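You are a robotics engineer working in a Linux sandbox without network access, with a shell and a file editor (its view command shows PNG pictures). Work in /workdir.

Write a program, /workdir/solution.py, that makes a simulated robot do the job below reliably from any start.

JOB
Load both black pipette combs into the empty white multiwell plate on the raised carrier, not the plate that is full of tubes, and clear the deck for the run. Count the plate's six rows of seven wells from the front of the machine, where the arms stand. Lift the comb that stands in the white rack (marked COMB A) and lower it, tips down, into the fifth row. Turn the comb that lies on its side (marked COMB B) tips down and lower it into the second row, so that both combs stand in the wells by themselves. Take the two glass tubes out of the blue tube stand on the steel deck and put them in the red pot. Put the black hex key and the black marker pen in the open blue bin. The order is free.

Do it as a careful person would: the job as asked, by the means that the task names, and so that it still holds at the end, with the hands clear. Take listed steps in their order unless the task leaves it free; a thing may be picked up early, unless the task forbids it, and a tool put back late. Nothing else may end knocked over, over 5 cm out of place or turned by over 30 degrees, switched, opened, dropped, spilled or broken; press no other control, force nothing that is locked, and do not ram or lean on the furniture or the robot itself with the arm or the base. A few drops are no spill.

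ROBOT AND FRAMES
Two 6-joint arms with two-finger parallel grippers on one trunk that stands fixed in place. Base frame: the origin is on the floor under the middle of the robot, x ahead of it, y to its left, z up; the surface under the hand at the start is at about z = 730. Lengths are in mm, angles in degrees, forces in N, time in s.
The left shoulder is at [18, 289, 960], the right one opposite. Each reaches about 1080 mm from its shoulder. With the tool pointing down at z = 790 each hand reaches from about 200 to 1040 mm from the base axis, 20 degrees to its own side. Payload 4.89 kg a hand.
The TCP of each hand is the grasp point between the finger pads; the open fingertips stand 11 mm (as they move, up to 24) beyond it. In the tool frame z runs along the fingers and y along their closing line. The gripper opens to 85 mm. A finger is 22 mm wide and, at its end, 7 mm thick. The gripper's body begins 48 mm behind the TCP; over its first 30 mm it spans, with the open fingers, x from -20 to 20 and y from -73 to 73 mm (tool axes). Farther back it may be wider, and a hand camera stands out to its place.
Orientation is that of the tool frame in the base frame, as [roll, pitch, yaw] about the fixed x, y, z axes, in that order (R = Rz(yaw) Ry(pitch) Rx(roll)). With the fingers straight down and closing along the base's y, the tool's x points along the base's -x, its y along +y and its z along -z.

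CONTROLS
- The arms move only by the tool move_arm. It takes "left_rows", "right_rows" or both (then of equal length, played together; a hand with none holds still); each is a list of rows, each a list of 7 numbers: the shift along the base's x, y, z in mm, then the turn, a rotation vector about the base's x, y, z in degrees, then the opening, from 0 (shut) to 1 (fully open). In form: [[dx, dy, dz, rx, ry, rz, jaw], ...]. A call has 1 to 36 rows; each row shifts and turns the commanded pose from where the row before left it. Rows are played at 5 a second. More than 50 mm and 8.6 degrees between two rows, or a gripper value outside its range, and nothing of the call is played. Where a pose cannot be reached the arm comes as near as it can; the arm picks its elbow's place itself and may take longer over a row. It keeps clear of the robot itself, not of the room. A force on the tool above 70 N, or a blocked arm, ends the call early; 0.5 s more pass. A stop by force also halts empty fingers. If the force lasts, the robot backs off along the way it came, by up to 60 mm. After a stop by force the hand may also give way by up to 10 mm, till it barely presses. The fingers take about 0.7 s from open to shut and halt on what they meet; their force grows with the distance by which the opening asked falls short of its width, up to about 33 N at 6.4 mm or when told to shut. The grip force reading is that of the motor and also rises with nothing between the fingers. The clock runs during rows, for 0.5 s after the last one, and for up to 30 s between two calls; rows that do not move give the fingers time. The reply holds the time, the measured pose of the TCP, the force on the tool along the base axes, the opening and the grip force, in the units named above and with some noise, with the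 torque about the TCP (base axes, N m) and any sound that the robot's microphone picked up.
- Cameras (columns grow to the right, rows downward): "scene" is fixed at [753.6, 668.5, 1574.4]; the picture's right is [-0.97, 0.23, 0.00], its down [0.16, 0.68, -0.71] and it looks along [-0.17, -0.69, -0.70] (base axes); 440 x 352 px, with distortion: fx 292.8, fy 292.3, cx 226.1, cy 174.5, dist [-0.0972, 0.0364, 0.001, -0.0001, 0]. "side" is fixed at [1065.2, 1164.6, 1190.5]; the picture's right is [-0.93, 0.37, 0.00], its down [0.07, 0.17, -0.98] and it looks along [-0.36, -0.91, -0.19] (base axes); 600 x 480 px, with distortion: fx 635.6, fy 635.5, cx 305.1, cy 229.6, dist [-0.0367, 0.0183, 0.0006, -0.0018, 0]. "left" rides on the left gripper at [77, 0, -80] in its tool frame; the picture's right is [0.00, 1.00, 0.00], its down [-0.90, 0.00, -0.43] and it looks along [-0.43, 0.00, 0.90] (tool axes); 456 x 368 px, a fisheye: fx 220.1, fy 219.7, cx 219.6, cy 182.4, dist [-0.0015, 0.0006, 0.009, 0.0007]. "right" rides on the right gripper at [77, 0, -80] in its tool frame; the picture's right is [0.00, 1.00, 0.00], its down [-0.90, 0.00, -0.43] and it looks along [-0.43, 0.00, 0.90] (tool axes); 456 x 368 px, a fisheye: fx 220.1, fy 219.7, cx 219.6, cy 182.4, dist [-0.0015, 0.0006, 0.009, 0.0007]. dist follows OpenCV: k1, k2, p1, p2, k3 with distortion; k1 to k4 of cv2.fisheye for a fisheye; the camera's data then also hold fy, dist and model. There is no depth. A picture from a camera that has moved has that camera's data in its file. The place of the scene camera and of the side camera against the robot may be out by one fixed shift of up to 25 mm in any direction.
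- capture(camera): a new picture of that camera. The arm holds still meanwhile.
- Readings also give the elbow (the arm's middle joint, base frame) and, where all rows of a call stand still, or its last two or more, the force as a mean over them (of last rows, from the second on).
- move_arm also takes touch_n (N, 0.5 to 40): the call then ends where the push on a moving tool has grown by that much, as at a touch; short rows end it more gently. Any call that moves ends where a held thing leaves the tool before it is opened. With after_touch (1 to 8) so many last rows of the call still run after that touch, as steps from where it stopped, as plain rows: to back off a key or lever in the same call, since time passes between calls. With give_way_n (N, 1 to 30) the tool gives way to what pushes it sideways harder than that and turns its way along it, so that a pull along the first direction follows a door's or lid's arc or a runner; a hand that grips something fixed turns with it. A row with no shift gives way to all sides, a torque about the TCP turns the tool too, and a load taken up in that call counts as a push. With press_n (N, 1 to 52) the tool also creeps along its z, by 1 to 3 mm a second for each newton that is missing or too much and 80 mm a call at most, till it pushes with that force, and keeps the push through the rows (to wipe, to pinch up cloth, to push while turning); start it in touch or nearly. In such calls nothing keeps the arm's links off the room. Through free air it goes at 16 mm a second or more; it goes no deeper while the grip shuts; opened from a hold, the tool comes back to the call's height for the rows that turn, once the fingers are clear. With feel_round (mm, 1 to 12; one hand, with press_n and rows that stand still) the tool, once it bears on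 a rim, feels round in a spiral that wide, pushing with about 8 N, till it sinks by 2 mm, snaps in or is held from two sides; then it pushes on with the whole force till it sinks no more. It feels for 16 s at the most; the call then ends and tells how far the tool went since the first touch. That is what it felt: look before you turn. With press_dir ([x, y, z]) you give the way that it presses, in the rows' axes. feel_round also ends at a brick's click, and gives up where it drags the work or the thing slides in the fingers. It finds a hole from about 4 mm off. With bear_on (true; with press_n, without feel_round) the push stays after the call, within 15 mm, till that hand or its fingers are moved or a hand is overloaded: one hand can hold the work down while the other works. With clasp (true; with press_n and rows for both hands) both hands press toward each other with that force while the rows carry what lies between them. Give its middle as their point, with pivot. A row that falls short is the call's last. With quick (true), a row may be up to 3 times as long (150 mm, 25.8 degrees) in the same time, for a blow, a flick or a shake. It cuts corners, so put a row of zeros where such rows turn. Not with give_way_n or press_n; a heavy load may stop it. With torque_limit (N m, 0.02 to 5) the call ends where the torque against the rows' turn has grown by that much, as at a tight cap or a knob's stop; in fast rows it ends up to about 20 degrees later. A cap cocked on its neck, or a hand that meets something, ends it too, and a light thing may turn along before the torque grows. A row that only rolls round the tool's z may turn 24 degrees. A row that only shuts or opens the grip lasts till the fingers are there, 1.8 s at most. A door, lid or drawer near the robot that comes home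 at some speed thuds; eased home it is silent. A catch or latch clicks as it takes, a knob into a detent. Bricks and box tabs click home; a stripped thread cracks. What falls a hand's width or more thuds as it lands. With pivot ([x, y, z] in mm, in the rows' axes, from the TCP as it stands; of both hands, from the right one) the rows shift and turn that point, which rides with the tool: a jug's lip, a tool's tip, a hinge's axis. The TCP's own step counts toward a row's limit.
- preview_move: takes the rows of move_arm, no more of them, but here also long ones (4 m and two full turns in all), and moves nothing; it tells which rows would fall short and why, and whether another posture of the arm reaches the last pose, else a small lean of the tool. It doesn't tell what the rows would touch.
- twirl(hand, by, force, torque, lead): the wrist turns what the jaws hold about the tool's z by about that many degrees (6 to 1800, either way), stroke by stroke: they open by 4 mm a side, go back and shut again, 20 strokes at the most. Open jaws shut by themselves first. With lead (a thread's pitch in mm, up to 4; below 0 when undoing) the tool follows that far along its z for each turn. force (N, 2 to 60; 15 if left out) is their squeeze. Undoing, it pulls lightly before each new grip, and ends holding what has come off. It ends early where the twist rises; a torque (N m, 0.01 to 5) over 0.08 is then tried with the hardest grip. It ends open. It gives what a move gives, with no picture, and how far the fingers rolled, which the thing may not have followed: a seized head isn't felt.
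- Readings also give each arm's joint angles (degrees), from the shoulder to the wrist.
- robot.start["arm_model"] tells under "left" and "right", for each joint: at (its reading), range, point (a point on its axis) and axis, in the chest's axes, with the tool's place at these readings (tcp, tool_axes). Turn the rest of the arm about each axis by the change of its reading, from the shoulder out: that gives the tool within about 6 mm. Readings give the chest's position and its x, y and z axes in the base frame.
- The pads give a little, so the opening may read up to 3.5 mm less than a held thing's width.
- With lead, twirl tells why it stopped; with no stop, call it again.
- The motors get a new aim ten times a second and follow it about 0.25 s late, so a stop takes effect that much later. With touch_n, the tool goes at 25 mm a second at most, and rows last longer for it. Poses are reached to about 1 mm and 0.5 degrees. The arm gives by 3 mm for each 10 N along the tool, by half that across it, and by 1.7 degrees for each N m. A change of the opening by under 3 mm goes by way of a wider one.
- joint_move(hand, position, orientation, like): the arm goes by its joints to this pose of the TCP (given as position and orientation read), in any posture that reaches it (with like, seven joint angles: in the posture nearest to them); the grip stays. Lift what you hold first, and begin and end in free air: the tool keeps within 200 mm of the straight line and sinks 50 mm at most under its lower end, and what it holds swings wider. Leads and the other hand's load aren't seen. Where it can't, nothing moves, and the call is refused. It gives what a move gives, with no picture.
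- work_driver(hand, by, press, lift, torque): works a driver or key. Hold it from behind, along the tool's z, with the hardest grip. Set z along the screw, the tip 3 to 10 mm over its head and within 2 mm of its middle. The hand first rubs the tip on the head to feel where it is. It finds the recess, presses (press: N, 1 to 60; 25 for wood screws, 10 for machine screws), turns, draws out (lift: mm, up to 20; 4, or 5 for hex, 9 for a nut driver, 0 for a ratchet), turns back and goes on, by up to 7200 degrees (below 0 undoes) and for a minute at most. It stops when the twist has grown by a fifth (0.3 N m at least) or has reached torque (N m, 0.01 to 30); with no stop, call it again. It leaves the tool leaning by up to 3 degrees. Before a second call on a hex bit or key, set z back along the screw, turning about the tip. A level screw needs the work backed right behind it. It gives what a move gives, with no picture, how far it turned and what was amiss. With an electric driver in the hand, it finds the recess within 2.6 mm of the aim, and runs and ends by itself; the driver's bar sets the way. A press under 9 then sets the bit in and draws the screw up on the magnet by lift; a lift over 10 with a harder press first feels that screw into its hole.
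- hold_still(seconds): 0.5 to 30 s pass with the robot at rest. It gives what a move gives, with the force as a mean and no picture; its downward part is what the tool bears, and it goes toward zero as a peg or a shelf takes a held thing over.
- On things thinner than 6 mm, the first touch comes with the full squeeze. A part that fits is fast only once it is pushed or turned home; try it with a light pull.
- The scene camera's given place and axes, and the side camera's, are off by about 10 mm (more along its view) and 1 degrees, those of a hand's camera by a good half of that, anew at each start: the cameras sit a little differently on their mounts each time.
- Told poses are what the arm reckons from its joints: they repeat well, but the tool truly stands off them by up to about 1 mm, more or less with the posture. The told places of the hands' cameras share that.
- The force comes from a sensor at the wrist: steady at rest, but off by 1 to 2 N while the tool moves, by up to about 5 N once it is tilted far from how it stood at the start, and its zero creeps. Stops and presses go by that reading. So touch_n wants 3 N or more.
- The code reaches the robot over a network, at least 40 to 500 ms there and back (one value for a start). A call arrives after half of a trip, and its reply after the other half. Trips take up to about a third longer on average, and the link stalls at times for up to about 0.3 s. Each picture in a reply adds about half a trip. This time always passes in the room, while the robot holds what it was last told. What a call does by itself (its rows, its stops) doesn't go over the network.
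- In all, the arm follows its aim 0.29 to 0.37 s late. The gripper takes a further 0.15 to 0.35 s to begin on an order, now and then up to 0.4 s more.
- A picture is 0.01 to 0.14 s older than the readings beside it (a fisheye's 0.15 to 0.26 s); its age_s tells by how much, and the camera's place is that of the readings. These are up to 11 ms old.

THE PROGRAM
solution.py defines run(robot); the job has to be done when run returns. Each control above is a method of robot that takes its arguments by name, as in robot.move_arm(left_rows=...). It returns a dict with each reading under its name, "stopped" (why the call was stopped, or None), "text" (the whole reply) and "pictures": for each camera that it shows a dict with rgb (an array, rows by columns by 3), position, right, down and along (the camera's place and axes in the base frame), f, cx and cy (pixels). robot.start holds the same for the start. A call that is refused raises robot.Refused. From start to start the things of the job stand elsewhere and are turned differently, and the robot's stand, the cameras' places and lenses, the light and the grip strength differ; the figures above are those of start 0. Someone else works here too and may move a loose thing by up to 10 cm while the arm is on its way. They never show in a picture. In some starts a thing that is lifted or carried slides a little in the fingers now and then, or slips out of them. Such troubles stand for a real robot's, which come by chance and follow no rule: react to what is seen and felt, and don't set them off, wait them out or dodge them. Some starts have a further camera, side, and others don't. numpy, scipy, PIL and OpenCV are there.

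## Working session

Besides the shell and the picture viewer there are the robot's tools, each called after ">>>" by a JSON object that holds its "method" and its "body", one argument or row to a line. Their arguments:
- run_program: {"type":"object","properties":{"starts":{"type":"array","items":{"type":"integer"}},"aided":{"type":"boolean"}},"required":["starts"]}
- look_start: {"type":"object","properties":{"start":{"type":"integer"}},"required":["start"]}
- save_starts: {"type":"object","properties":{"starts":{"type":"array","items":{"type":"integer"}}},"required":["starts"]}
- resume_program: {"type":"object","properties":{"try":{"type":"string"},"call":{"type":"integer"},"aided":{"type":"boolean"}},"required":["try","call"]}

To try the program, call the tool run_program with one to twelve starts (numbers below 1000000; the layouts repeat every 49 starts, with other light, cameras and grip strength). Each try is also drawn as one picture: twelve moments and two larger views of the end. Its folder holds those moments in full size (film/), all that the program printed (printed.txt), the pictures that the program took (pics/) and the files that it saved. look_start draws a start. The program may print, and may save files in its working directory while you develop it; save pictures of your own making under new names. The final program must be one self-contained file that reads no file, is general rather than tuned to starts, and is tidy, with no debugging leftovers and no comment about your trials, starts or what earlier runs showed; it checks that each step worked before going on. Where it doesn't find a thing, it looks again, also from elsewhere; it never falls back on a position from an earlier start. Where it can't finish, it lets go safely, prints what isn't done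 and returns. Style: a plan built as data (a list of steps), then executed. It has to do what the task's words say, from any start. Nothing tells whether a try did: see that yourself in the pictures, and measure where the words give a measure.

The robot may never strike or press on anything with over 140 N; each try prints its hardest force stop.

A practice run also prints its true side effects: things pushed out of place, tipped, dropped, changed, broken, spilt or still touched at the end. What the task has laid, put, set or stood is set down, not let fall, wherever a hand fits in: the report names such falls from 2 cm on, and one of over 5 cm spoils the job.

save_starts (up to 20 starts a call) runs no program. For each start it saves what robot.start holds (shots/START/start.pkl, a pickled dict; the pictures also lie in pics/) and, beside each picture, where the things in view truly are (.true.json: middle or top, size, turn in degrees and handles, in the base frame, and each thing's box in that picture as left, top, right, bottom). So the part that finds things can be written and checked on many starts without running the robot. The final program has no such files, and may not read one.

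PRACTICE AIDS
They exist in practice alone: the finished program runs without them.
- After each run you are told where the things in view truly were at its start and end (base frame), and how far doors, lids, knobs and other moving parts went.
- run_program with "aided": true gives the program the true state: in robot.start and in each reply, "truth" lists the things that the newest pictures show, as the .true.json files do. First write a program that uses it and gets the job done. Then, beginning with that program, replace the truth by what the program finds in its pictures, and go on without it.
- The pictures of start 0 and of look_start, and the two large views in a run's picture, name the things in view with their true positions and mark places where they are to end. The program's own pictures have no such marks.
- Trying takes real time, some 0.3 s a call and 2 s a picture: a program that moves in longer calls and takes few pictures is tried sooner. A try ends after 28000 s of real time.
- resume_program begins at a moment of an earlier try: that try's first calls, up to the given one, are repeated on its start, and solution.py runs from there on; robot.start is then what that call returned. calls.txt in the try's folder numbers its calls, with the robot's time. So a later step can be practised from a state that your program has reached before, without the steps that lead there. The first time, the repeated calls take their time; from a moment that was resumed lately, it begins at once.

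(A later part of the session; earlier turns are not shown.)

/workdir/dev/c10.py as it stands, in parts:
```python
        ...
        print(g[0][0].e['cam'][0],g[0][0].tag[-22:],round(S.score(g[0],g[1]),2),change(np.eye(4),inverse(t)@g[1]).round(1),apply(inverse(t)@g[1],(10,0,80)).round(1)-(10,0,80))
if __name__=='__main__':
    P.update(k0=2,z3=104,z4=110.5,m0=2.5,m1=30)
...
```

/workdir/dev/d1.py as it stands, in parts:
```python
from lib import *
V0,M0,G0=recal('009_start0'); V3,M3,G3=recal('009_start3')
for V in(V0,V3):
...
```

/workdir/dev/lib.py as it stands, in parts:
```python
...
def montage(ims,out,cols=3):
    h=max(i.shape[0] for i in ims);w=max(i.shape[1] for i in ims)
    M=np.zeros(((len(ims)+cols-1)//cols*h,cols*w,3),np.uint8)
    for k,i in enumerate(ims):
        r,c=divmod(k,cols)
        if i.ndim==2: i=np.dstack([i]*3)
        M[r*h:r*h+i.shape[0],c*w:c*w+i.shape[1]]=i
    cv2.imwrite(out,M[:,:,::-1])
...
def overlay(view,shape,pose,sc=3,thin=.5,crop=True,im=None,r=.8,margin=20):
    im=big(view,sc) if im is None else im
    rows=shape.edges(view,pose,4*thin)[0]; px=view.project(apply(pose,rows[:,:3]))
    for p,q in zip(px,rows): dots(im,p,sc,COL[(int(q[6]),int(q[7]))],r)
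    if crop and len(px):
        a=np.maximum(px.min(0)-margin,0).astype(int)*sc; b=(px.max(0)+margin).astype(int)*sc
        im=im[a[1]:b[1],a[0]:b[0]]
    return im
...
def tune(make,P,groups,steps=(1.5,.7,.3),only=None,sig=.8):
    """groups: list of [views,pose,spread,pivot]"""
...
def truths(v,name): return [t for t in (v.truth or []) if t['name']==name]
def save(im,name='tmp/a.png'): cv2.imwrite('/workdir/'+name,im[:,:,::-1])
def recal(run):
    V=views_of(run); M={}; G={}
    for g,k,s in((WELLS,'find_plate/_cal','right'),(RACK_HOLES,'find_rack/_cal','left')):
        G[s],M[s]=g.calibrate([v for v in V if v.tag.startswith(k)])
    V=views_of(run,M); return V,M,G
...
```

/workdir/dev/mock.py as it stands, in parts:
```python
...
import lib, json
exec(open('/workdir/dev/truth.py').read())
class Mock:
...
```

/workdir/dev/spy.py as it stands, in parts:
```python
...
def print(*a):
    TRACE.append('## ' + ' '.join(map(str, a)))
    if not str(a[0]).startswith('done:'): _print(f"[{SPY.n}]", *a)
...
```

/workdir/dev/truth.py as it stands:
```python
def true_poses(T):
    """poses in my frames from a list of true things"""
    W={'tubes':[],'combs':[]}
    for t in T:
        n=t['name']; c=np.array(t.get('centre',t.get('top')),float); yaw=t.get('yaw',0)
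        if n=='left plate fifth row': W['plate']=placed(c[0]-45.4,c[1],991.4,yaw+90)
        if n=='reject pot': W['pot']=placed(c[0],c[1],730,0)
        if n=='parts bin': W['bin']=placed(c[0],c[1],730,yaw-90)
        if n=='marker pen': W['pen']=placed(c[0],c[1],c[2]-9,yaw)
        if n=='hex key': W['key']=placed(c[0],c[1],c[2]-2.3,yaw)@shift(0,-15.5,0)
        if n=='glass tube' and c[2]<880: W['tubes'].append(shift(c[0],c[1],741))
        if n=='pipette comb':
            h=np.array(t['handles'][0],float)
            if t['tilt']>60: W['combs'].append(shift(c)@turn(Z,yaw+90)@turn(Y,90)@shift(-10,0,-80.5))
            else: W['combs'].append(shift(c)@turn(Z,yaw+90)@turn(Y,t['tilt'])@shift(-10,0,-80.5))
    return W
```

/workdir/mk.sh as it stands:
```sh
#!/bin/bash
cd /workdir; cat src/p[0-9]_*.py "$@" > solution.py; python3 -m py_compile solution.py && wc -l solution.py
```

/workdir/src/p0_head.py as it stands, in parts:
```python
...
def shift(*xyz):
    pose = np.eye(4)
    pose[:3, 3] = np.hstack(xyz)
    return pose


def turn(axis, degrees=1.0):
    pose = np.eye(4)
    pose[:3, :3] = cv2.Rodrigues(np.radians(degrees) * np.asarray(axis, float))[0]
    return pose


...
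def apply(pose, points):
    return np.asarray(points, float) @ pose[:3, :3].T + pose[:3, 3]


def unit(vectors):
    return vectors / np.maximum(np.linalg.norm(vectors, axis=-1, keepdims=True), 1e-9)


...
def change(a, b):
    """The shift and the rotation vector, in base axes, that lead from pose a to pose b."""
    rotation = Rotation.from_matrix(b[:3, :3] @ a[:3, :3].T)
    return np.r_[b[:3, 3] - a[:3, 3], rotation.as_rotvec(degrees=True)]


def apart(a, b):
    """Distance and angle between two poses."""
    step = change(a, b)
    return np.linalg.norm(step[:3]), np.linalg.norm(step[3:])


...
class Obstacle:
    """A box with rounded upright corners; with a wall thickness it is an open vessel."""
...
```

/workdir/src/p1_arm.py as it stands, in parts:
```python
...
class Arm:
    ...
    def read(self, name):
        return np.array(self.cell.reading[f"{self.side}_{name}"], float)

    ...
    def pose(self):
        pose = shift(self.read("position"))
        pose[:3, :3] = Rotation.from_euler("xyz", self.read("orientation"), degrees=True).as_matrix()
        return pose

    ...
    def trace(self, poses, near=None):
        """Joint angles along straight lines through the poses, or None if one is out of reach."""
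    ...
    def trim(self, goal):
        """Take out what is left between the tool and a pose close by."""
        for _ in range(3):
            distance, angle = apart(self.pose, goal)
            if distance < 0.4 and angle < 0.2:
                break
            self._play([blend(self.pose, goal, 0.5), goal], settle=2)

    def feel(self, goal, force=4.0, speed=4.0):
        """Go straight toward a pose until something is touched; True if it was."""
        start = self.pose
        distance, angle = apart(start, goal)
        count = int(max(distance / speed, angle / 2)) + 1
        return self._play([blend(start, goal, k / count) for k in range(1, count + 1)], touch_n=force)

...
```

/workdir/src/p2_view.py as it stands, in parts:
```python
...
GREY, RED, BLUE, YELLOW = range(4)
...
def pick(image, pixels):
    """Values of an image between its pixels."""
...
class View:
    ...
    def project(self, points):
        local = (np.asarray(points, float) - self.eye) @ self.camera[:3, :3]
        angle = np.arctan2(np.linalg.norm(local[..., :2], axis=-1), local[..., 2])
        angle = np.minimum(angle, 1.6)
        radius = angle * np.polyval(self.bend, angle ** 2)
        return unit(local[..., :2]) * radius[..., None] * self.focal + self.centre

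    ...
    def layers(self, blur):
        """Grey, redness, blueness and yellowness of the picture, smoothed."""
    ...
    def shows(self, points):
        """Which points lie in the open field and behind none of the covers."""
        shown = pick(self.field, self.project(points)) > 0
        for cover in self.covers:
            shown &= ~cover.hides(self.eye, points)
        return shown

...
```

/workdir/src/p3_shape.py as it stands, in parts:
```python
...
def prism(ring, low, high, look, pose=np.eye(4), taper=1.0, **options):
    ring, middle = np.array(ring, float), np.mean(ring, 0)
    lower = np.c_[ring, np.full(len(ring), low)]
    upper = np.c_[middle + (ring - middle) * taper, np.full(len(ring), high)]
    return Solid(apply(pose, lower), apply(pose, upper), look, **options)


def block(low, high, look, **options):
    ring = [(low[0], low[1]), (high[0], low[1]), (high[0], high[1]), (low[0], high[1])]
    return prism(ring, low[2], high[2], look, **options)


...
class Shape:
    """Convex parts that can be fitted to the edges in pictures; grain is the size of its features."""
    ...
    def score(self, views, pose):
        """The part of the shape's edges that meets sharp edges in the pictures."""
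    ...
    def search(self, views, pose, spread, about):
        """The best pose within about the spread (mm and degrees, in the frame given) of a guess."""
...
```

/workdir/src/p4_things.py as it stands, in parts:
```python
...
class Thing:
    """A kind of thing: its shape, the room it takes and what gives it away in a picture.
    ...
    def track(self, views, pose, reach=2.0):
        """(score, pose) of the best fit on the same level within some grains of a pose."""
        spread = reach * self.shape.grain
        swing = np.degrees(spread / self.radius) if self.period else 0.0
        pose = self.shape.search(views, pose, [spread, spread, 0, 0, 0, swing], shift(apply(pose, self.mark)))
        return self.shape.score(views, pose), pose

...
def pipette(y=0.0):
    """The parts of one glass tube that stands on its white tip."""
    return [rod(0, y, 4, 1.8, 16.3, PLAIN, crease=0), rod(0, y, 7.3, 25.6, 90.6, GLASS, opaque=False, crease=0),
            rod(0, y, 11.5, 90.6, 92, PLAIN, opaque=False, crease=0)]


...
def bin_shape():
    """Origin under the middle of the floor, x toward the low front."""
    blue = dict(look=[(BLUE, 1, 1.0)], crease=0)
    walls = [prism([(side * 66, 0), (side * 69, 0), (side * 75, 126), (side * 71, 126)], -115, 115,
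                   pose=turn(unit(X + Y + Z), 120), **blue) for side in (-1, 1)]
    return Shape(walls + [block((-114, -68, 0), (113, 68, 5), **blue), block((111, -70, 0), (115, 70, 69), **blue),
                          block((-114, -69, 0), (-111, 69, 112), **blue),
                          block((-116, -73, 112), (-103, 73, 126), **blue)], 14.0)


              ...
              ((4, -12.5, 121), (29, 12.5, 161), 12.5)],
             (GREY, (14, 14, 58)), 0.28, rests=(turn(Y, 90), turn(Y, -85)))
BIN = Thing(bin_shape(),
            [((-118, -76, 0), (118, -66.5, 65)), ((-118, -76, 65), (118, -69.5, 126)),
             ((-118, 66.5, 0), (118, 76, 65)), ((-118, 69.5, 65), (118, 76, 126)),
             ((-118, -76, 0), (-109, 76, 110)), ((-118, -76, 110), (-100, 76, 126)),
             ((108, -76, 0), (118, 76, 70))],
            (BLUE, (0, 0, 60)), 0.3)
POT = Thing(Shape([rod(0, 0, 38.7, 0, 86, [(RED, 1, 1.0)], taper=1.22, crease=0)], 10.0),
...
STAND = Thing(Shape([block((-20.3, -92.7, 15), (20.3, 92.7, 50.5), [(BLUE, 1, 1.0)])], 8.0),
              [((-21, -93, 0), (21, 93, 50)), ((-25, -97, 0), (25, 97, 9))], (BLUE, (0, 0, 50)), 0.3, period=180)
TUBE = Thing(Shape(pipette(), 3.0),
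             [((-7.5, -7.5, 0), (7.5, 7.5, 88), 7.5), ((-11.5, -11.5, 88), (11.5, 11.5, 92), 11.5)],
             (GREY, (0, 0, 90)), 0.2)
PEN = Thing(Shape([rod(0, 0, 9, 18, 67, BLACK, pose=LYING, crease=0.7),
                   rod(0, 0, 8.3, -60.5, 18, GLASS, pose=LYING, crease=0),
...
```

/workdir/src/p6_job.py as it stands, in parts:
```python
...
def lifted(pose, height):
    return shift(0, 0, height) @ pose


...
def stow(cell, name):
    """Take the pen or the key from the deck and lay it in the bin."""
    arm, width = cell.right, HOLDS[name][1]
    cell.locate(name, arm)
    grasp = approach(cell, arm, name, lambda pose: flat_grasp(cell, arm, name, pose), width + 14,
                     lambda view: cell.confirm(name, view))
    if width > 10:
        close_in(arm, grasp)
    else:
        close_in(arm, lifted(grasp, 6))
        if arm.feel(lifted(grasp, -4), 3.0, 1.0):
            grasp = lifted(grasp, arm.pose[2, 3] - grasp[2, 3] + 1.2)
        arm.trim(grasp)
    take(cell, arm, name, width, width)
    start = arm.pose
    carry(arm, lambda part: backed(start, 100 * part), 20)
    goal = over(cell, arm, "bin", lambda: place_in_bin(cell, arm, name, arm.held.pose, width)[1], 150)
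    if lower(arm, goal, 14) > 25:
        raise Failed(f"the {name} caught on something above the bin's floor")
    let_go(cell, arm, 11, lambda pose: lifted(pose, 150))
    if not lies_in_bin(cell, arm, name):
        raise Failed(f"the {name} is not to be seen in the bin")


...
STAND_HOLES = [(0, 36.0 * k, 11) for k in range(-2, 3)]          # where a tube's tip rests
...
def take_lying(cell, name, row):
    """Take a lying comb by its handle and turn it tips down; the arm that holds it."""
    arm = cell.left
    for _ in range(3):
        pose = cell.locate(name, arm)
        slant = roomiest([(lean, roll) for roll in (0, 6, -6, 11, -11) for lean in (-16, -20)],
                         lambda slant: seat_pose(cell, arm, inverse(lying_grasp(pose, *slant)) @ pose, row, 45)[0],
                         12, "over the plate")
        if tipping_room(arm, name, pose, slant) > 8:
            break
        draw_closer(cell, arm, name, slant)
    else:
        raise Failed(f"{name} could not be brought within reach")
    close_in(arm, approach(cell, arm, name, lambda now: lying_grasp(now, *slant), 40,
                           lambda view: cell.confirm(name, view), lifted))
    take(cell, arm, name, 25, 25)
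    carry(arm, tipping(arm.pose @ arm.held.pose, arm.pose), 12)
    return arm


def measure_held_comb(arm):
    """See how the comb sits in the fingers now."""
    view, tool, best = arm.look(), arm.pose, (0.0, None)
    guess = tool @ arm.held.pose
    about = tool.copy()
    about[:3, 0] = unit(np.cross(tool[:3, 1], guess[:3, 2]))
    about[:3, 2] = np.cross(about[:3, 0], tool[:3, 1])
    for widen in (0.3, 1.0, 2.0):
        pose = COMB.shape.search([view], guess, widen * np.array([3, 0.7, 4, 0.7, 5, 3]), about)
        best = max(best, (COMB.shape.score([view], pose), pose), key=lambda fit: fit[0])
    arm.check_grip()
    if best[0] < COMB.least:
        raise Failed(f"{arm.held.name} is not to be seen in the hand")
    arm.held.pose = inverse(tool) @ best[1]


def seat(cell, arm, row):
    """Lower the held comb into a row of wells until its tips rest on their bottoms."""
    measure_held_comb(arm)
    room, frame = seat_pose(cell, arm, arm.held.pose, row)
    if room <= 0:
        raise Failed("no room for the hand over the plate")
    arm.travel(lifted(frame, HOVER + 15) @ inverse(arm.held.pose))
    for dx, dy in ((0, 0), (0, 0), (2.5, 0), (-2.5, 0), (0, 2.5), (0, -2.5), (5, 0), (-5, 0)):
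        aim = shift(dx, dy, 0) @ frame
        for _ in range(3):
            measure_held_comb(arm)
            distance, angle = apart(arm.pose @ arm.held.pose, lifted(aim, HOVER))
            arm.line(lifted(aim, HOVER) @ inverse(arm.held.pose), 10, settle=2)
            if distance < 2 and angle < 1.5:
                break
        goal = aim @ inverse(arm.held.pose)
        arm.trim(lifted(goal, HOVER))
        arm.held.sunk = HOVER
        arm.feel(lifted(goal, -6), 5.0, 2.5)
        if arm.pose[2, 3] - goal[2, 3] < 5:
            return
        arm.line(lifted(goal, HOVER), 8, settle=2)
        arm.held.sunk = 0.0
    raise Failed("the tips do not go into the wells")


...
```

View /workdir/tmp/b.png

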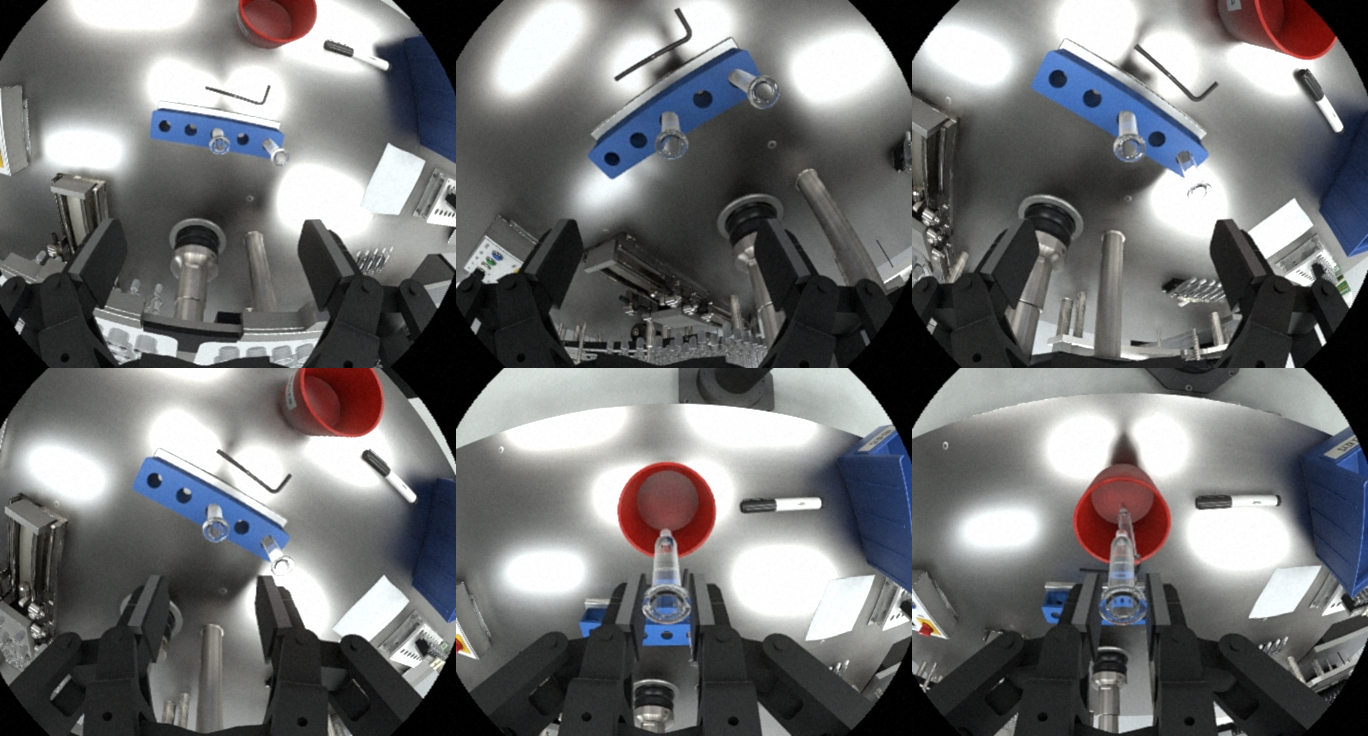

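```bash
cd /workdir && python3 - <<'EOF'
p='src/p4_things.py'; s=open(p).read()
a=s.index('TUBE = Thing('); b=s.index('PEN = Thing(')
s=s[:a]+'''TUBE = Thing(Shape(pipette(), 3.0),
             [((-7.5, -7.5, 0), (7.5, 7.5, 88), 7.5), ((-11.5, -11.5, 88), (11.5, 11.5, 92), 11.5)],
             (GREY, (0, 0, 90)), 0.2)
'''+s[b:]
open(p,'w').write(s)
EOF
cat > dev/d2.py <<'EOF'
from lib import *
for run in('009_start0','009_start3'):
    V,M,G=recal(run)
    idx=[i for i,v in enumerate(V) if v.tag.endswith('tubes_in_stand/locate/look_at')]
    for i in idx:
        s,st=STAND.track([V[i]],V[i].e['poses']['stand']); print(run,i,round(s,2),st[:3,3])
        W=V[i:i+3]
        for v in V[i:i+4]: v.covers=[Obstacle(st,*STAND.bulk[0])]
        for h in STAND_HOLES:
            g=st@shift(h); out=[]
            for vs in(W,W[1:],[V[i+3]]):
                p=TUBE.shape.search(vs,g,[.7,.7,1,2.5,2.5,0],g@shift(0,0,25)); out.append(f"{TUBE.shape.score(vs,p):.2f} {p[:2,2]*57.3} {p[2,3]:.1f}")
            sh=[pick(v.layers(1.0),v.project(apply(st,[[0,h[1],50],[13,h[1],50],[-13,h[1],50]])))[:,0] for v in W]
            print('  ',h[1],out,[round(float(x[0]/x[1:].mean()),2) for x in sh])
EOF
python3 dev/d2.py
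cat > dev/d3.py <<'EOF'
from lib import *
exec(open('dev/truth.py').read())
def make(L,wi0,wo0,wi1,wo1,H,f0,f1,fw,fh,b0,b1,bw,bh,l0,l1,lw,lh):
    blue=dict(look=[(BLUE,1,1.0)],crease=0)
    walls=[prism([(s*wi0,0),(s*wo0,0),(s*wo1,H),(s*wi1,H)],-L,L,pose=turn(unit(X+Y+Z),120),**blue) for s in(-1,1)]
    return Shape(walls+[block((-b0,-wo0+1,0),(f0,wo0-1,5),**blue),block((f0,-fw,0),(f1,fw,fh),**blue),block((-b0,-bw,0),(-b1,bw,bh),**blue),block((-l0,-lw,lh),(-l1,lw,H),**blue)],14.)
P=dict(L=115,wi0=66,wo0=69,wi1=71,wo1=75,H=126,f0=111,f1=115,fw=70,fh=69,b0=114,b1=111,bw=69,bh=112,l0=116,l1=103,lw=73,lh=112)
groups=[]; T=[]
for run in('009_start0','009_start3'):
    V,M,G=recal(run); t=true_poses(truths(V[18],'parts bin')+truths(V[20],'parts bin'))['bin']
    W=[v for v in V if v.shows(apply(t,[(0,0,60)]))[0] and np.linalg.norm(v.eye-t[:3,3])<480]
    W=W[::max(1,len(W)//7)]
    for v in W: groups.append([[v],t.copy(),np.array([1,1,0,0,0,.5]),(0,0,0)]); T.append(t)
if __name__=='__main__':
    print(len(groups)); P=tune(make,P,groups,steps=(2,1,.5)); S=make(**P)
    for g,t in zip(groups,T): print(g[0][0].tag[-20:],round(S.score(g[0],g[1]),2),change(t,g[1])[[0,1,5]],'| old',round(BIN.track(g[0],t)[0],2))
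    pickle.dump((P,[g[1] for g in groups]),open('tmp/bin.pkl','wb'))
    k=[i for i,g in enumerate(groups) if 'stow' in g[0][0].tag][:1]+[2,len(groups)-3]
    montage([overlay(groups[i][0][0],S,groups[i][1],2,r=.7,margin=8) for i in k],'tmp/a.png')
EOF
python3 dev/d3.py
```

```text
009_start0 21 0.54 [ 649.79 -310.08  730.  ]
   -72.0 ['0.08 [-0.29  0.37] 741.0', '0.08 [-0.33  0.33] 741.0', '0.12 [-0.05 -0.11] 741.0'] [0.29, 0.23, 0.3]
   -36.0 ['0.09 [ 0.11 -0.02] 741.0', '0.11 [0.34 0.04] 741.0', '0.04 [-0.07 -0.04] 741.0'] [0.37, 0.32, 0.34]
   0.0 ['0.42 [0.28 2.59] 741.1', '0.41 [0.38 2.61] 741.1', '0.46 [0.35 2.26] 741.1'] [1.41, 1.12, 1.09]
   36.0 ['0.09 [-0.29  0.3 ] 741.0', '0.10 [-0.39  0.26] 741.0', '0.11 [-0.29 -0.24] 741.0'] [0.32, 0.38, 0.34]
   72.0 ['0.31 [0.64 2.62] 741.1', '0.31 [0.63 2.56] 741.1', '0.16 [-0.35  0.14] 741.0'] [1.13, 0.96, 0.7]
009_start0 26 0.56 [ 650.02 -309.66  730.  ]
   -72.0 ['0.07 [-0.52  0.31] 741.0', '0.07 [-0.5   0.29] 741.0', '0.05 [-0.02  0.06] 741.0'] [0.3, 0.25, 0.3]
   -36.0 ['0.11 [0.01 0.04] 741.0', '0.11 [0.1  0.32] 741.0', '0.13 [ 0.13 -0.24] 741.0'] [0.5, 0.31, 0.34]
   0.0 ['0.08 [-0.7  -0.59] 741.0', '0.05 [ 0.17 -0.08] 741.0', '0.08 [-0.1  -0.04] 741.0'] [0.38, 0.35, 0.31]
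   36.0 ['0.10 [-0.09 -0.04] 741.0', '0.09 [-0.12  0.39] 741.0', '0.14 [-0.02  0.08] 741.0'] [0.28, 0.38, 0.35]
   72.0 ['0.33 [0.33 2.51] 741.1', '0.32 [0.36 2.28] 741.1', '0.27 [-0.43  0.11] 741.0'] [0.93, 1.0, 0.74]
009_start0 29 0.64 [ 650.14 -309.67  730.  ]
   -72.0 ['0.06 [-0.17  0.07] 741.0', '0.06 [-0.33  0.15] 741.0', '0.12 [ 0.11 -0.53] 741.0'] [0.3, 0.22, 0.32]
   -36.0 ['0.12 [-0.16 -0.02] 741.0', '0.12 [-0.04  0.13] 741.0', '0.14 [0.51 0.31] 741.0'] [0.58, 0.32, 0.34]
   0.0 ['0.07 [-0.86  0.14] 740.9', '0.05 [ 0.02 -0.05] 741.0', '0.09 [-0.01  0.06] 741.0'] [0.39, 0.31, 0.28]
   36.0 ['0.10 [-0.04  0.17] 741.0', '0.09 [-0.06  0.25] 741.0', '0.06 [ 0.04 -0.03] 741.0'] [0.28, 0.4, 0.37]
   72.0 ['0.32 [0.45 2.1 ] 741.1', '0.31 [0.47 1.76] 741.1', '0.41 [0.21 2.05] 741.1'] [0.94, 0.97, 0.72]
009_start3 21 0.46 [ 649.97 -359.72  730.  ]
   -72.0 ['0.07 [-0.17  0.06] 741.0', '0.06 [-0.01 -0.09] 741.0', '0.10 [ 0.42 -0.22] 741.0'] [0.31, 0.27, 0.23]
   -36.0 ['0.11 [-0.54 -0.28] 741.0', '0.09 [-0.54 -0.03] 741.0', '0.06 [-0.01 -0.16] 741.0'] [0.42, 0.34, 0.28]
   0.0 ['0.40 [-0.18  2.24] 741.0', '0.41 [-0.31  2.3 ] 741.0', '0.37 [0.03 1.28] 741.0'] [1.24, 1.03, 1.06]
   36.0 ['0.10 [-0.33 -0.54] 741.0', '0.08 [0.19 0.02] 741.0', '0.06 [0.05 0.05] 741.0'] [0.22, 0.31, 0.27]
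   72.0 ['0.38 [0.47 2.45] 741.2', '0.38 [0.49 2.46] 741.2', '0.22 [-0.09  0.33] 741.0'] [0.98, 1.06, 0.74]
009_start3 26 0.49 [ 649.75 -359.43  730.  ]
   -72.0 ['0.07 [-0.31  0.01] 741.0', '0.08 [-0.35 -0.05] 741.0', '0.07 [-0.08 -0.04] 741.0'] [0.28, 0.26, 0.24]
   -36.0 ['0.11 [-0.28 -0.2 ] 741.0', '0.10 [-0.2  -0.15] 741.0', '0.11 [-0.11  0.1 ] 741.0'] [0.44, 0.34, 0.27]
   0.0 ['0.06 [-0.03 -0.01] 741.0', '0.06 [-0.07 -0.01] 741.0', '0.06 [-0.02 -0.07] 741.0'] [0.4, 0.28, 0.21]
   36.0 ['0.09 [ 0.08 -0.58] 741.0', '0.08 [ 0.38 -0.03] 741.0', '0.05 [-0.01 -0.1 ] 741.0'] [0.27, 0.3, 0.28]
   72.0 ['0.37 [0.41 2.16] 741.2', '0.36 [0.48 2.06] 741.1', '0.29 [-0.09  0.47] 741.0'] [0.99, 1.02, 0.75]
17
2 0.323
1 0.351
0.5 0.375
{'L': 113.5, 'wi0': 63.5, 'wo0': 70.5, 'wi1': 71, 'wo1': 75, 'H': 124.5, 'f0': 111, 'f1': 117, 'fw': 68, 'fh': 69, 'b0': 110.5, 'b1': 111.5, 'bw': 73, 'bh': 114.5, 'l0': 117, 'l1': 107, 'lw': 74, 'lh': 113}
find_rack/_calibrate 0.35 [-0.39  0.22 -0.15] | old 0.35
stow/locate/look_at 0.22 [-0.16  0.13 -0.06] | old 0.25
lying/locate/look_at 0.41 [-0.12  1.44 -0.24] | old 0.36
lying/locate/look_at 0.33 [ 0.23  0.07 -0.08] | old 0.34
lying/locate/look_at 0.33 [ 0.67  0.   -0.19] | old 0.29
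lying/locate/look_at 0.55 [ 0.29  0.14 -0.19] | old 0.48
lying/locate/look_at 0.64 [-0.09 -0.19 -0.56] | old 0.54
lying/locate/look_at 0.46 [-0.99  0.75 -0.18] | old 0.45
lying/locate/look_at 0.29 [0.5  0.63 0.05] | old 0.29
find_rack/_calibrate 0.28 [-0.13 -0.31 -0.  ] | old 0.27
find_rack/look_at 0.26 [0.49 0.01 0.09] | old 0.25
stow/over 0.37 [0.54 0.76 0.03] | old 0.3
lying/locate/look_at 0.3 [ 0.36  0.43 -0.18] | old 0.36
lying/locate/look_at 0.34 [ 0.89 -0.42  0.15] | old 0.3
lying/locate/look_at 0.5 [ 0.19 -0.88  0.01] | old 0.41
lying/locate/look_at 0.26 [ 0.51  0.16 -0.05] | old 0.22
lying/locate/look_at 0.54 [ 0.67 -0.43  0.03] | old 0.44
```

View /workdir/tmp/a.png

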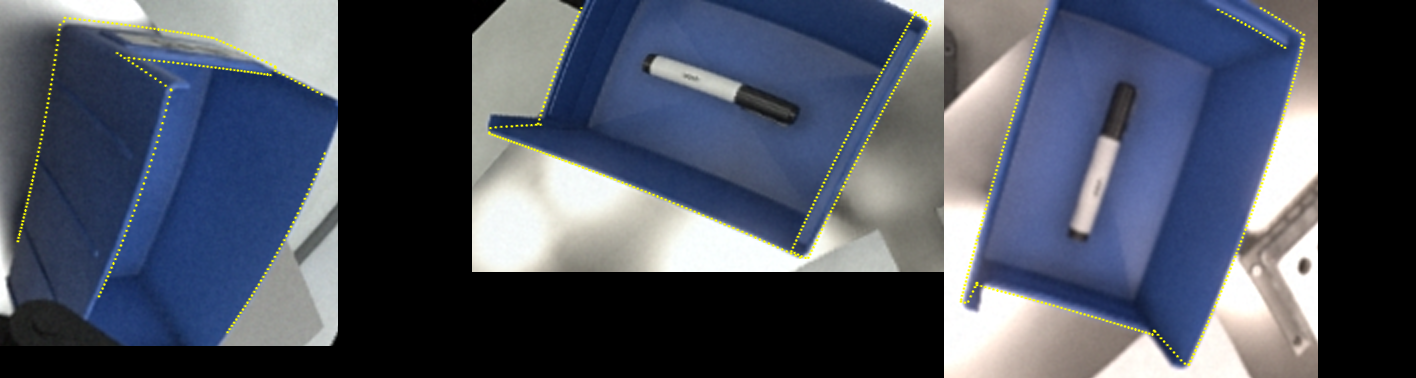

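```bash
cd /workdir && python3 - <<'EOF'
def sub(p,*pairs):
    s=open(p).read()
    for a,b in zip(pairs[::2],pairs[1::2]):
        assert s.count(a)==1,(p,a,s.count(a)); s=s.replace(a,b)
    open(p,'w').write(s)
open('dev/sub.py','w').write('''def sub(p,*pairs):
    p='/workdir/src/'+p; s=open(p).read()
    for a,b in zip(pairs[::2],pairs[1::2]):
        assert s.count(a)==1,(p,a,s.count(a)); s=s.replace(a,b)
    open(p,'w').write(s)
def between(p,a,b,new):
    p='/workdir/src/'+p; s=open(p).read(); i=s.index(a); j=s.index(b,i+1) if b else len(s)
    open(p,'w').write(s[:i]+new+s[j:])
''')
sub('src/p4_things.py',
'''(side * 66, 0), (side * 69, 0), (side * 75, 126), (side * 71, 126)], -115, 115,''','''(side * 66, 0), (side * 70, 0), (side * 75, 124.5), (side * 71, 124.5)], -114, 114,''',
'''[block((-114, -68, 0), (113, 68, 5), **blue), block((111, -70, 0), (115, 70, 69), **blue),
                          block((-114, -69, 0), (-111, 69, 112), **blue),
                          block((-116, -73, 112), (-103, 73, 126), **blue)], 14.0)''',
'''[block((-111, -69, 0), (111, 69, 5), **blue), block((111, -69, 0), (117, 69, 69), **blue),
                          block((-112, -72, 0), (-110, 72, 114), **blue),
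                          block((-117, -74, 113), (-107, 74, 124.5), **blue)], 14.0)''',
'(BLUE, (0, 0, 60)), 0.3)','(BLUE, (0, 0, 60)), 0.2)',
'(GREY, (14, 14, 58)), 0.28,','(GREY, (14, 14, 58)), 0.33,')
sub('src/p1_arm.py','''        for _ in range(3):
            distance, angle = apart(self.pose, goal)
            if distance < 0.4 and angle < 0.2:''','''        for _ in range(2):
            distance, angle = apart(self.pose, goal)
            if distance < 1.1 and angle < 0.4:''')
sub('src/p6_job.py','''        if arm.feel(lifted(grasp, -4), 3.0, 1.0):
            grasp = lifted(grasp, arm.pose[2, 3] - grasp[2, 3] + 1.2)
        arm.trim(grasp)
''','''        arm.feel(lifted(grasp, -5), 4.0, 1.0)
''',
'widen * np.array([3, 0.7, 4, 0.7, 5, 3])','widen * np.array([3, 2, 4, 1.5, 5, 3])',
'for widen in (0.3, 1.0, 2.0):','for widen in (0.5, 1.0, 2.0):',
'if arm.pose[2, 3] - goal[2, 3] < 5:','if arm.pose[2, 3] - goal[2, 3] < 6:',
"arm.feel(lifted(goal, -6), 5.0, 2.5)","arm.feel(lifted(goal, -8), 6.0, 2.5)")
EOF
./mk.sh dev/spy.py
```

```text
1660 solution.py
```

>>> {"method": "run_program", "body": {
  "starts": [0,5],
  "aided": true
}}

```text
start 0: the program ran to its end; ended at 467 s after 171 calls; force stops 0; side effects: none; picture: runs/012_start0/film.png
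truly, at the start (base frame, mm): pipette comb middle [650.0, 340.0, 815.0], turned -90.0 degrees; left plate fifth row top [926.0, -183.0, 964.0], turned -90.0 degrees; pipette comb middle [915.0, 91.0, 751.0], turned -82.0 degrees; left plate second row top [836.0, -183.0, 964.0], turned -90.0 degrees; glass tube middle [650.0, -236.0, 788.0], turned -90.0 degrees; reject pot middle [471.0, -270.0, 773.0], turned 15.0 degrees; glass tube middle [650.0, -308.0, 788.0], turned -90.0 degrees; hex key middle [581.0, -291.0, 732.0], turned 84.0 degrees; parts bin middle [441.0, 115.0, 792.0], turned -54.0 degrees; marker pen middle [469.0, -106.0, 739.0], turned -84.0 degrees; glass tube middle [805.0, -350.0, 955.0], turned -90.0 degrees; glass tube middle [805.0, -378.0, 955.0], turned -90.0 degrees; glass tube middle [805.0, -407.0, 955.0], turned -90.0 degrees; glass tube middle [805.0, -435.0, 955.0], turned -90.0 degrees; glass tube middle [836.0, -350.0, 955.0], turned -90.0 degrees; glass tube middle [836.0, -378.0, 955.0], turned -90.0 degrees
truly, at the end (base frame, mm): pipette comb middle [944.0, -183.0, 1043.0], turned -90.0 degrees; left plate fifth row top [927.0, -183.0, 964.0], turned -90.0 degrees; pipette comb middle [917.0, 91.0, 751.0], turned -82.0 degrees; left plate second row top [836.0, -183.0, 964.0], turned -90.0 degrees; glass tube middle [448.0, -266.0, 778.0], turned -120.0 degrees; reject pot middle [471.0, -270.0, 773.0], turned 15.0 degrees; glass tube middle [495.0, -274.0, 778.0], turned -120.0 degrees; hex key middle [483.0, 102.0, 736.0], turned 157.0 degrees; parts bin middle [441.0, 115.0, 792.0], turned -54.0 degrees; marker pen middle [436.0, 118.0, 748.0], turned 36.0 degrees
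truly, parts that move: spray bottle trigger turns from 0 (shut) to 20 (open) degrees: -0 at the start, -0 to -0 on the way, -0 at the end; plate carrier turns from 0 (shut) to 180 (open) degrees: 0 at the start, 0 to 0 on the way, -0 at the end; digital scale tare button slides from 0 (shut) to 2 (open) mm: -0 at the start, -0 to -0 on the way, -0 at the end; black feed screw turns from 0 (shut) to 360 (open) degrees: -0 at the start, -0 to -0 on the way, -0 at the end; middle left machine door turns from 0 (shut) to 100 (open) degrees: 0 at the start, 0 to 0 on the way, 0 at the end; lift column slides from 0 (shut) to 120 (open) mm: -0 at the start, -0 to -0 on the way, -0 at the end
[152] comb B into the second row: the fingers met something on the way
[160] comb B into the second row: the fingers met something on the way
[168] comb B into the second row: the fingers met something on the way
[171] not done: comb B into the second row

start 5: the program ran to its end; ended at 1054 s after 254 calls; force stops 0; side effects: none; picture: runs/012_start5/film.png
truly, at the start (base frame, mm): pipette comb middle [650.0, 340.0, 815.0], turned -90.0 degrees; left plate fifth row top [926.0, -183.0, 964.0], turned -90.0 degrees; pipette comb middle [915.0, 91.0, 751.0], turned -82.0 degrees; left plate second row top [835.0, -183.0, 964.0], turned -90.0 degrees; glass tube middle [650.0, -236.0, 788.0], turned -90.0 degrees; reject pot middle [408.0, -401.0, 773.0], turned 69.0 degrees; glass tube middle [650.0, -308.0, 788.0], turned -90.0 degrees; hex key middle [541.0, -37.0, 732.0], turned -32.0 degrees; parts bin middle [457.0, 181.0, 792.0], turned -60.0 degrees; marker pen middle [403.0, -123.0, 739.0], turned 49.0 degrees
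truly, at the end (base frame, mm): pipette comb middle [668.0, 340.0, 812.0], turned -90.0 degrees; left plate fifth row top [926.0, -183.0, 964.0], turned -90.0 degrees; pipette comb middle [915.0, 91.0, 751.0], turned -82.0 degrees; left plate second row top [835.0, -183.0, 964.0], turned -90.0 degrees; glass tube middle [432.0, -404.0, 778.0], turned -118.0 degrees; reject pot middle [408.0, -401.0, 773.0], turned 69.0 degrees; glass tube middle [384.0, -400.0, 778.0], turned -119.0 degrees; hex key middle [764.0, -162.0, 732.0], turned 159.0 degrees; parts bin middle [457.0, 181.0, 792.0], turned -60.0 degrees; marker pen middle [456.0, 179.0, 743.0], turned 30.0 degrees
truly, parts that move: spray bottle trigger turns from 0 (shut) to 20 (open) degrees: -0 at the start, -0 to -0 on the way, -0 at the end; plate carrier turns from 0 (shut) to 180 (open) degrees: 0 at the start, 0 to 0 on the way, 0 at the end; black feed screw turns from 0 (shut) to 360 (open) degrees: -0 at the start, -0 to -0 on the way, -0 at the end; digital scale tare button slides from 0 (shut) to 2 (open) mm: -0 at the start, -0 to -0 on the way, -0 at the end; reset button slides from 0 (shut) to 4 (open) mm: -0 at the start, -0 to -0 on the way, -0 at the end; lift column slides from 0 (shut) to 120 (open) mm: -0 at the start, -0 to -0 on the way, -0 at the end; middle left machine door turns from 0 (shut) to 100 (open) degrees: 0 at the start, 0 to 0 on the way, 0 at the end
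[95] hex key into the bin: it slipped out of the fingers
[133] hex key into the bin: the key is no longer there
[147] hex key into the bin: no room for the hand at the key
[171] comb A into the fifth row: it slipped out of the fingers
[177] comb A into the fifth row: no room for the hand over the plate
[179] comb A into the fifth row: no room for the hand over the plate
[203] comb B into the second row: the comb B is nowhere to be seen
[228] comb B into the second row: the comb B is nowhere to be seen
[253] comb B into the second row: the comb B is nowhere to be seen
[254] not done: hex key into the bin; comb A into the fifth row; comb B into the second row
```

```bash
cd /workdir && cat > dev/tr.sh <<'EOF'
#!/bin/bash
# tr.sh RUN FROM TO : trace between call numbers
awk -v a=$2 -v b=$3 '/^[0-9]+ /{n=$1} n>=a && n<=b' /workdir/runs/$1/trace.txt | sed 's/load_comb\///; s/stopped in row/row/; s/ cpu0\.0//; s/(right hand)//; s/(left hand)//; s/the force on the tool changed by as.*/touch/; s/z\[-\?0\.0, -\?0\.0, 1\.0\]//; s/, / /g' | cut -c1-${4:-190}
EOF
chmod +x dev/tr.sh; dev/tr.sh 012_start0 86 153 | grep -v "travel n\|score"
```

```text
87 PIC31 right stow/locate/look_at
      note: key [596.1 -293.3 730.0] yaw83.8  ERR[-0.3 -0.7 0.5] tyaw84.0 tilt0/0.0
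89 PIC32 right stow/approach
      note: key [596.0 -293.4 730.0] yaw83.7  ERR[-0.4 -0.8 0.5] tyaw84.0 tilt0/0.0
90 t246 r stow/close_in/line n5 -> [592.3 -247.4 808.3] F[-0.4 -0.4 -0.1] T[0.06 -0.04 -0.03] gap19.0 g0.0
91 t249 r stow/close_in/feel n10 -> [584.8 -246.8 762.1] F[-0.8 0.4 -0.6] T[-0.03 -0.09 0.02] gap19.0 g0.0
92 t251 r stow/feel n11 -> [583.9 -246.5 756.4] F[0.0 0.5 0.4] T[-0.07 0.03 0.03] gap19.0 g0.1 STOP row 9 : touch
93 t253 r stow/take/grip n3 -> [584.0 -246.5 756.9] F[-0.2 0.9 0.6] T[-0.13 -0.12 0.02] gap5.4 g31.3
      note: key None
94 t256 r stow/carry n8 -> [601.4 -248.6 854.4] F[-0.6 0.2 -0.5] T[0.0 -0.08 0.01] gap5.4 g31.1
97 PIC33 right stow/over
      note: bin [441.1 115.6 730.0] yaw-144.2  ERR[0.1 0.6 0.5] tyaw-54.0 tilt0/0.0
98 t265 r stow/over/trim n4 -> [441.8 115.3 912.5] F[-0.9 0.1 -1.0] T[-0.03 -0.15 0.03] gap5.4 g31.0
99 t268 r stow/lower/line n12 -> [440.2 115.6 776.3] F[-1.6 1.4 -0.3] T[-0.11 -0.17 0.09] gap5.1 g30.5
100 t271 r stow/lower/feel n13 -> [441.6 116.1 760.8] F[-0.3 0.9 -0.1] T[-0.05 -0.02 0.03] gap5.4 g30.2 STOP row 12 : touch
101 t273 r stow/let_go/grip n3 -> [441.5 116.1 760.9] F[-0.9 -0.1 0.0] T[0.04 -0.02 0.05] gap16.0 g0.5
      note: key [482.0 89.6 733.7] yaw126.0 z[0.0 -0.006 1.0] ERR[0.5 0.4 -151.8] tyaw125.0 tilt8/0.4
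102 t275 r stow/let_go/line n10 -> [441.6 115.3 910.9] F[-0.1 0.4 -0.5] T[-0.03 -0.02 0.0] gap16.0 g0.1
104 PIC34 right stow/lies_in_bin/look_at
      note: bin [441.3 114.9 730.0] yaw-144.6  ERR[0.3 -0.1 0.5] tyaw-54.0 tilt0/0.0
      spot: key 0.67 cpu0.5
      note: key [490.4 114.3 735.0] yaw155.8  ERR[1.1 -1.8 1.5] tyaw157.0 tilt0/0.0
## done: hex key into the bin
106 PIC35 right stow/locate/look_at
      note: pen [469.8 -106.7 730.0] yaw-84.7  ERR[0.8 -0.7 -0.0] tyaw-84.0 tilt0/0.0
108 PIC36 right stow/approach
      note: pen [470.1 -105.9 730.0] yaw-84.6  ERR[1.1 0.1 -0.0] tyaw-84.0 tilt0/0.0
109 t290 r stow/close_in/line n5 -> [470.8 -109.7 806.7] F[-0.3 0.8 -0.1] T[-0.1 -0.06 0.04] gap30.9 g0.0
110 t293 r stow/close_in/feel n11 -> [470.4 -109.0 756.0] F[0.3 0.5 0.2] T[-0.06 0.03 0.03] gap30.9 g0.0
111 t295 r stow/take/grip n3 -> [470.4 -109.0 756.0] F[0.6 0.0 0.2] T[-0.01 0.07 0.03] gap16.7 g32.9
      note: pen None
112 t298 r stow/carry n8 -> [469.7 -109.1 856.4] F[-0.4 0.7 -0.2] T[-0.08 -0.07 0.03] gap16.7 g33.0
115 PIC37 right stow/over
      note: bin [441.7 115.4 730.0] yaw-144.3  ERR[0.7 0.4 0.5] tyaw-54.0 tilt0/0.0
116 t307 r stow/over/trim n4 -> [441.6 114.8 911.4] F[-0.3 0.4 -0.3] T[-0.05 -0.04 0.02] gap16.3 g32.4
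117 t310 r stow/lower/line n12 -> [442.1 115.2 775.8] F[0.0 0.5 0.1] T[-0.05 -0.02 0.03] gap16.3 g33.0
118 t313 r stow/lower/feel n13 -> [442.3 115.4 765.2] F[-0.5 0.2 0.8] T[-0.02 -0.09 0.05] gap16.3 g32.9 STOP row 9 : touch
119 t315 r stow/let_go/grip n3 -> [442.4 115.4 765.2] F[-0.2 0.6 -0.3] T[-0.08 -0.03 0.03] gap28.6 g0.1
      note: pen [440.0 113.6 739.2] yaw35.8 z[-0.006 -0.0 1.0] ERR[0.9 1.6 -144.8] tyaw35.0 tilt1/0.4
120 t318 r stow/let_go/line n10 -> [441.9 115.8 915.6] F[0.1 0.6 -1.2] T[-0.1 0.02 0.02] gap28.6 g0.0
122 PIC38 right stow/lies_in_bin/look_at
      note: bin [441.5 114.9 730.0] yaw-144.7  ERR[0.5 -0.1 0.5] tyaw-54.0 tilt0/0.0
      spot: pen 0.74 cpu0.5
      note: pen [435.6 118.9 735.0] yaw35.4  ERR[-0.4 0.9 -4.0] tyaw36.0 tilt43/0.0
## done: marker pen into the bin
124 PIC39 right take_standing/approach
      standing: comb A 0.56 [633.1 339.2 737.0] yaw-0.2 z[0.092 0.002 0.996] ERR[0.4 -0.7 1.2] tyaw-90.0 tilt5/5.3 dyaw-0.2 H[0.4 -0.6 0.9] cpu0.4
      note: comb A [633.1 339.2 737.0] yaw-0.2 z[0.092 0.002 0.996] ERR[0.4 -0.7 1.2] tyaw-90.0 tilt5/5.3 dyaw-0.2 H[0.4 -0.6 0.9]
125 t327 r take_standing/close_in/line n5 -> [635.9 321.8 919.1] F[0.2 1.5 1.4] T[-0.23 0.11 -0.04] gap55.1 g0.0
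126 t330 r take_standing/close_in/feel n10 -> [663.5 339.2 882.2] F[-0.4 1.4 1.5] T[-0.24 0.06 -0.08] gap55.1 g0.2
127 t332 r take_standing/take/grip n3 -> [663.3 339.6 882.3] F[0.1 2.1 1.6] T[-0.21 0.06 -0.16] gap24.8 g33.0
      note: comb A None
128 t335 r take_standing/carry n13 -> [675.1 339.5 1011.9] F[0.3 1.4 -3.6] T[-0.18 0.05 -0.04] gap24.8 g32.9
129 PIC40 right seat/measure_held_comb
      measure_held_comb: [645.6 339.6 866.4] yaw-0.2 z[0.087 0.001 0.996] ERR[0.6 -0.4 0.7] tyaw-90.0 tilt5/5.0 dyaw-0.2 H[0.3 -0.3 1.4] cpu1.2
133 PIC41 right seat/measure_held_comb
      measure_held_comb: [925.3 -183.8 1037.7] yaw0.0 z[0.006 0.002 1.0] ERR[-0.3 -0.6 1.1] tyaw-90.0 tilt0/0.3 dyaw0.0 H[-0.5 -0.4 0.6] cpu1.2
134 t351 r seat/line n6 -> [942.4 -184.3 1170.4] F[-0.4 2.0 -3.2] T[-0.28 0.08 -0.13] gap24.8 g32.9
135 PIC42 right seat/measure_held_comb
      measure_held_comb: [924.9 -184.2 1022.8] yaw-0.4 z[0.006 0.002 1.0] ERR[-0.6 -0.2 1.3] tyaw-90.0 tilt0/0.4 dyaw-0.4 H[-0.7 -0.1 0.7] cpu1.2
136 t354 r seat/line n5 -> [942.9 -183.9 1170.4] F[0.1 1.8 -3.6] T[-0.22 0.07 -0.12] gap24.8 g33.1
137 t356 r seat/trim n4 -> [942.1 -184.5 1170.2] F[0.0 1.8 -3.8] T[-0.19 0.03 -0.12] gap24.8 g32.5
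138 t357 r seat/trim n4 -> [942.5 -184.4 1171.2] F[0.5 2.0 -4.0] T[-0.22 0.05 -0.12] gap24.8 g33.0
139 t363 r seat/feel n27 -> [942.7 -184.2 1112.5] F[-0.7 2.4 -0.4] T[-0.35 0.11 -0.2] gap24.8 g32.6 STOP row 26 : touch
140 t365 r let_go/grip n3 -> [942.9 -184.2 1112.5] F[-0.9 2.5 1.7] T[-0.35 0.05 -0.21] gap44.9 g0.0
      note: comb A [926.5 -183.8 964.8] yaw0.1 z[-0.002 -0.001 1.0] ERR[0.3 0.1 -56.7] tyaw-90.0 tilt0/0.2 dyaw0.1 H[-0.4 0.0 -57.2]
141 t367 r let_go/line n6 -> [899.6 -208.5 1162.4] F[0.4 1.8 1.3] T[-0.25 0.15 -0.11] gap44.9 g0.1
143 PIC43 right stands_in_row/look_at
      standing: comb A 0.56 [924.1 -183.9 965.2] yaw0.0 z[0.119 -0.002 0.993] ERR[-0.4 -1.0 0.9] tyaw-90.0 tilt7/6.8 dyaw0.0 H[-0.9 -1.1 1.2] cpu0.5
      note: comb A [924.1 -183.9 965.2] yaw0.0 z[0.119 -0.002 0.993] ERR[-0.4 -1.0 0.9] tyaw-90.0 tilt7/6.8 dyaw0.0 H[-0.9 -1.1 1.2]
## done: comb A into the fifth row
146 PIC44 left take_lying/locate/look_at
      spot: comb A 0.55 cpu10.7
      note: comb B [832.9 79.6 761.0] yaw-122.5 z[0.991 0.137 -0.0] ERR[-2.4 -0.3 0.0] tyaw-82.0 tilt90/90.0 dyaw-0.1 H[-2.4 -0.1 -0.5]
148 PIC45 left take_lying/locate/look_at
      note: comb B [833.2 80.1 761.0] yaw-66.5 z[0.99 0.139 0.0] ERR[-2.0 0.2 0.0] tyaw-82.0 tilt90/90.0 dyaw-0.0 H[-2.1 0.5 -0.5]
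150 PIC46 left take_lying/draw_closer/approach
      note: comb B [833.5 80.1 761.0] yaw-40.4 z[0.991 0.137 0.0] ERR[-1.7 0.2 0.0] tyaw-82.0 tilt90/90.0 dyaw-0.1 H[-1.8 0.3 -0.5]
151 t410 l take_lying/draw_closer/close_in/line n5 -> [949.2 96.3 805.5] F[-0.9 0.5 0.2] T[-0.06 -0.11 -0.05] gap45.2 g0.1
152 t413 l take_lying/draw_closer/close_in/feel n11 -> [956.4 97.1 781.6] F[-0.3 1.2 0.5] T[-0.1 -0.1 -0.07] gap45.2 g0.4 STOP row 8 : touch
## comb B into the second row: the fingers met something on the way
153 t414 l recover/grip n3 -> [955.4 97.3 780.8] F[-0.5 1.0 -0.3] T[-0.14 -0.08 -0.08] gap53.0 g0.0
```

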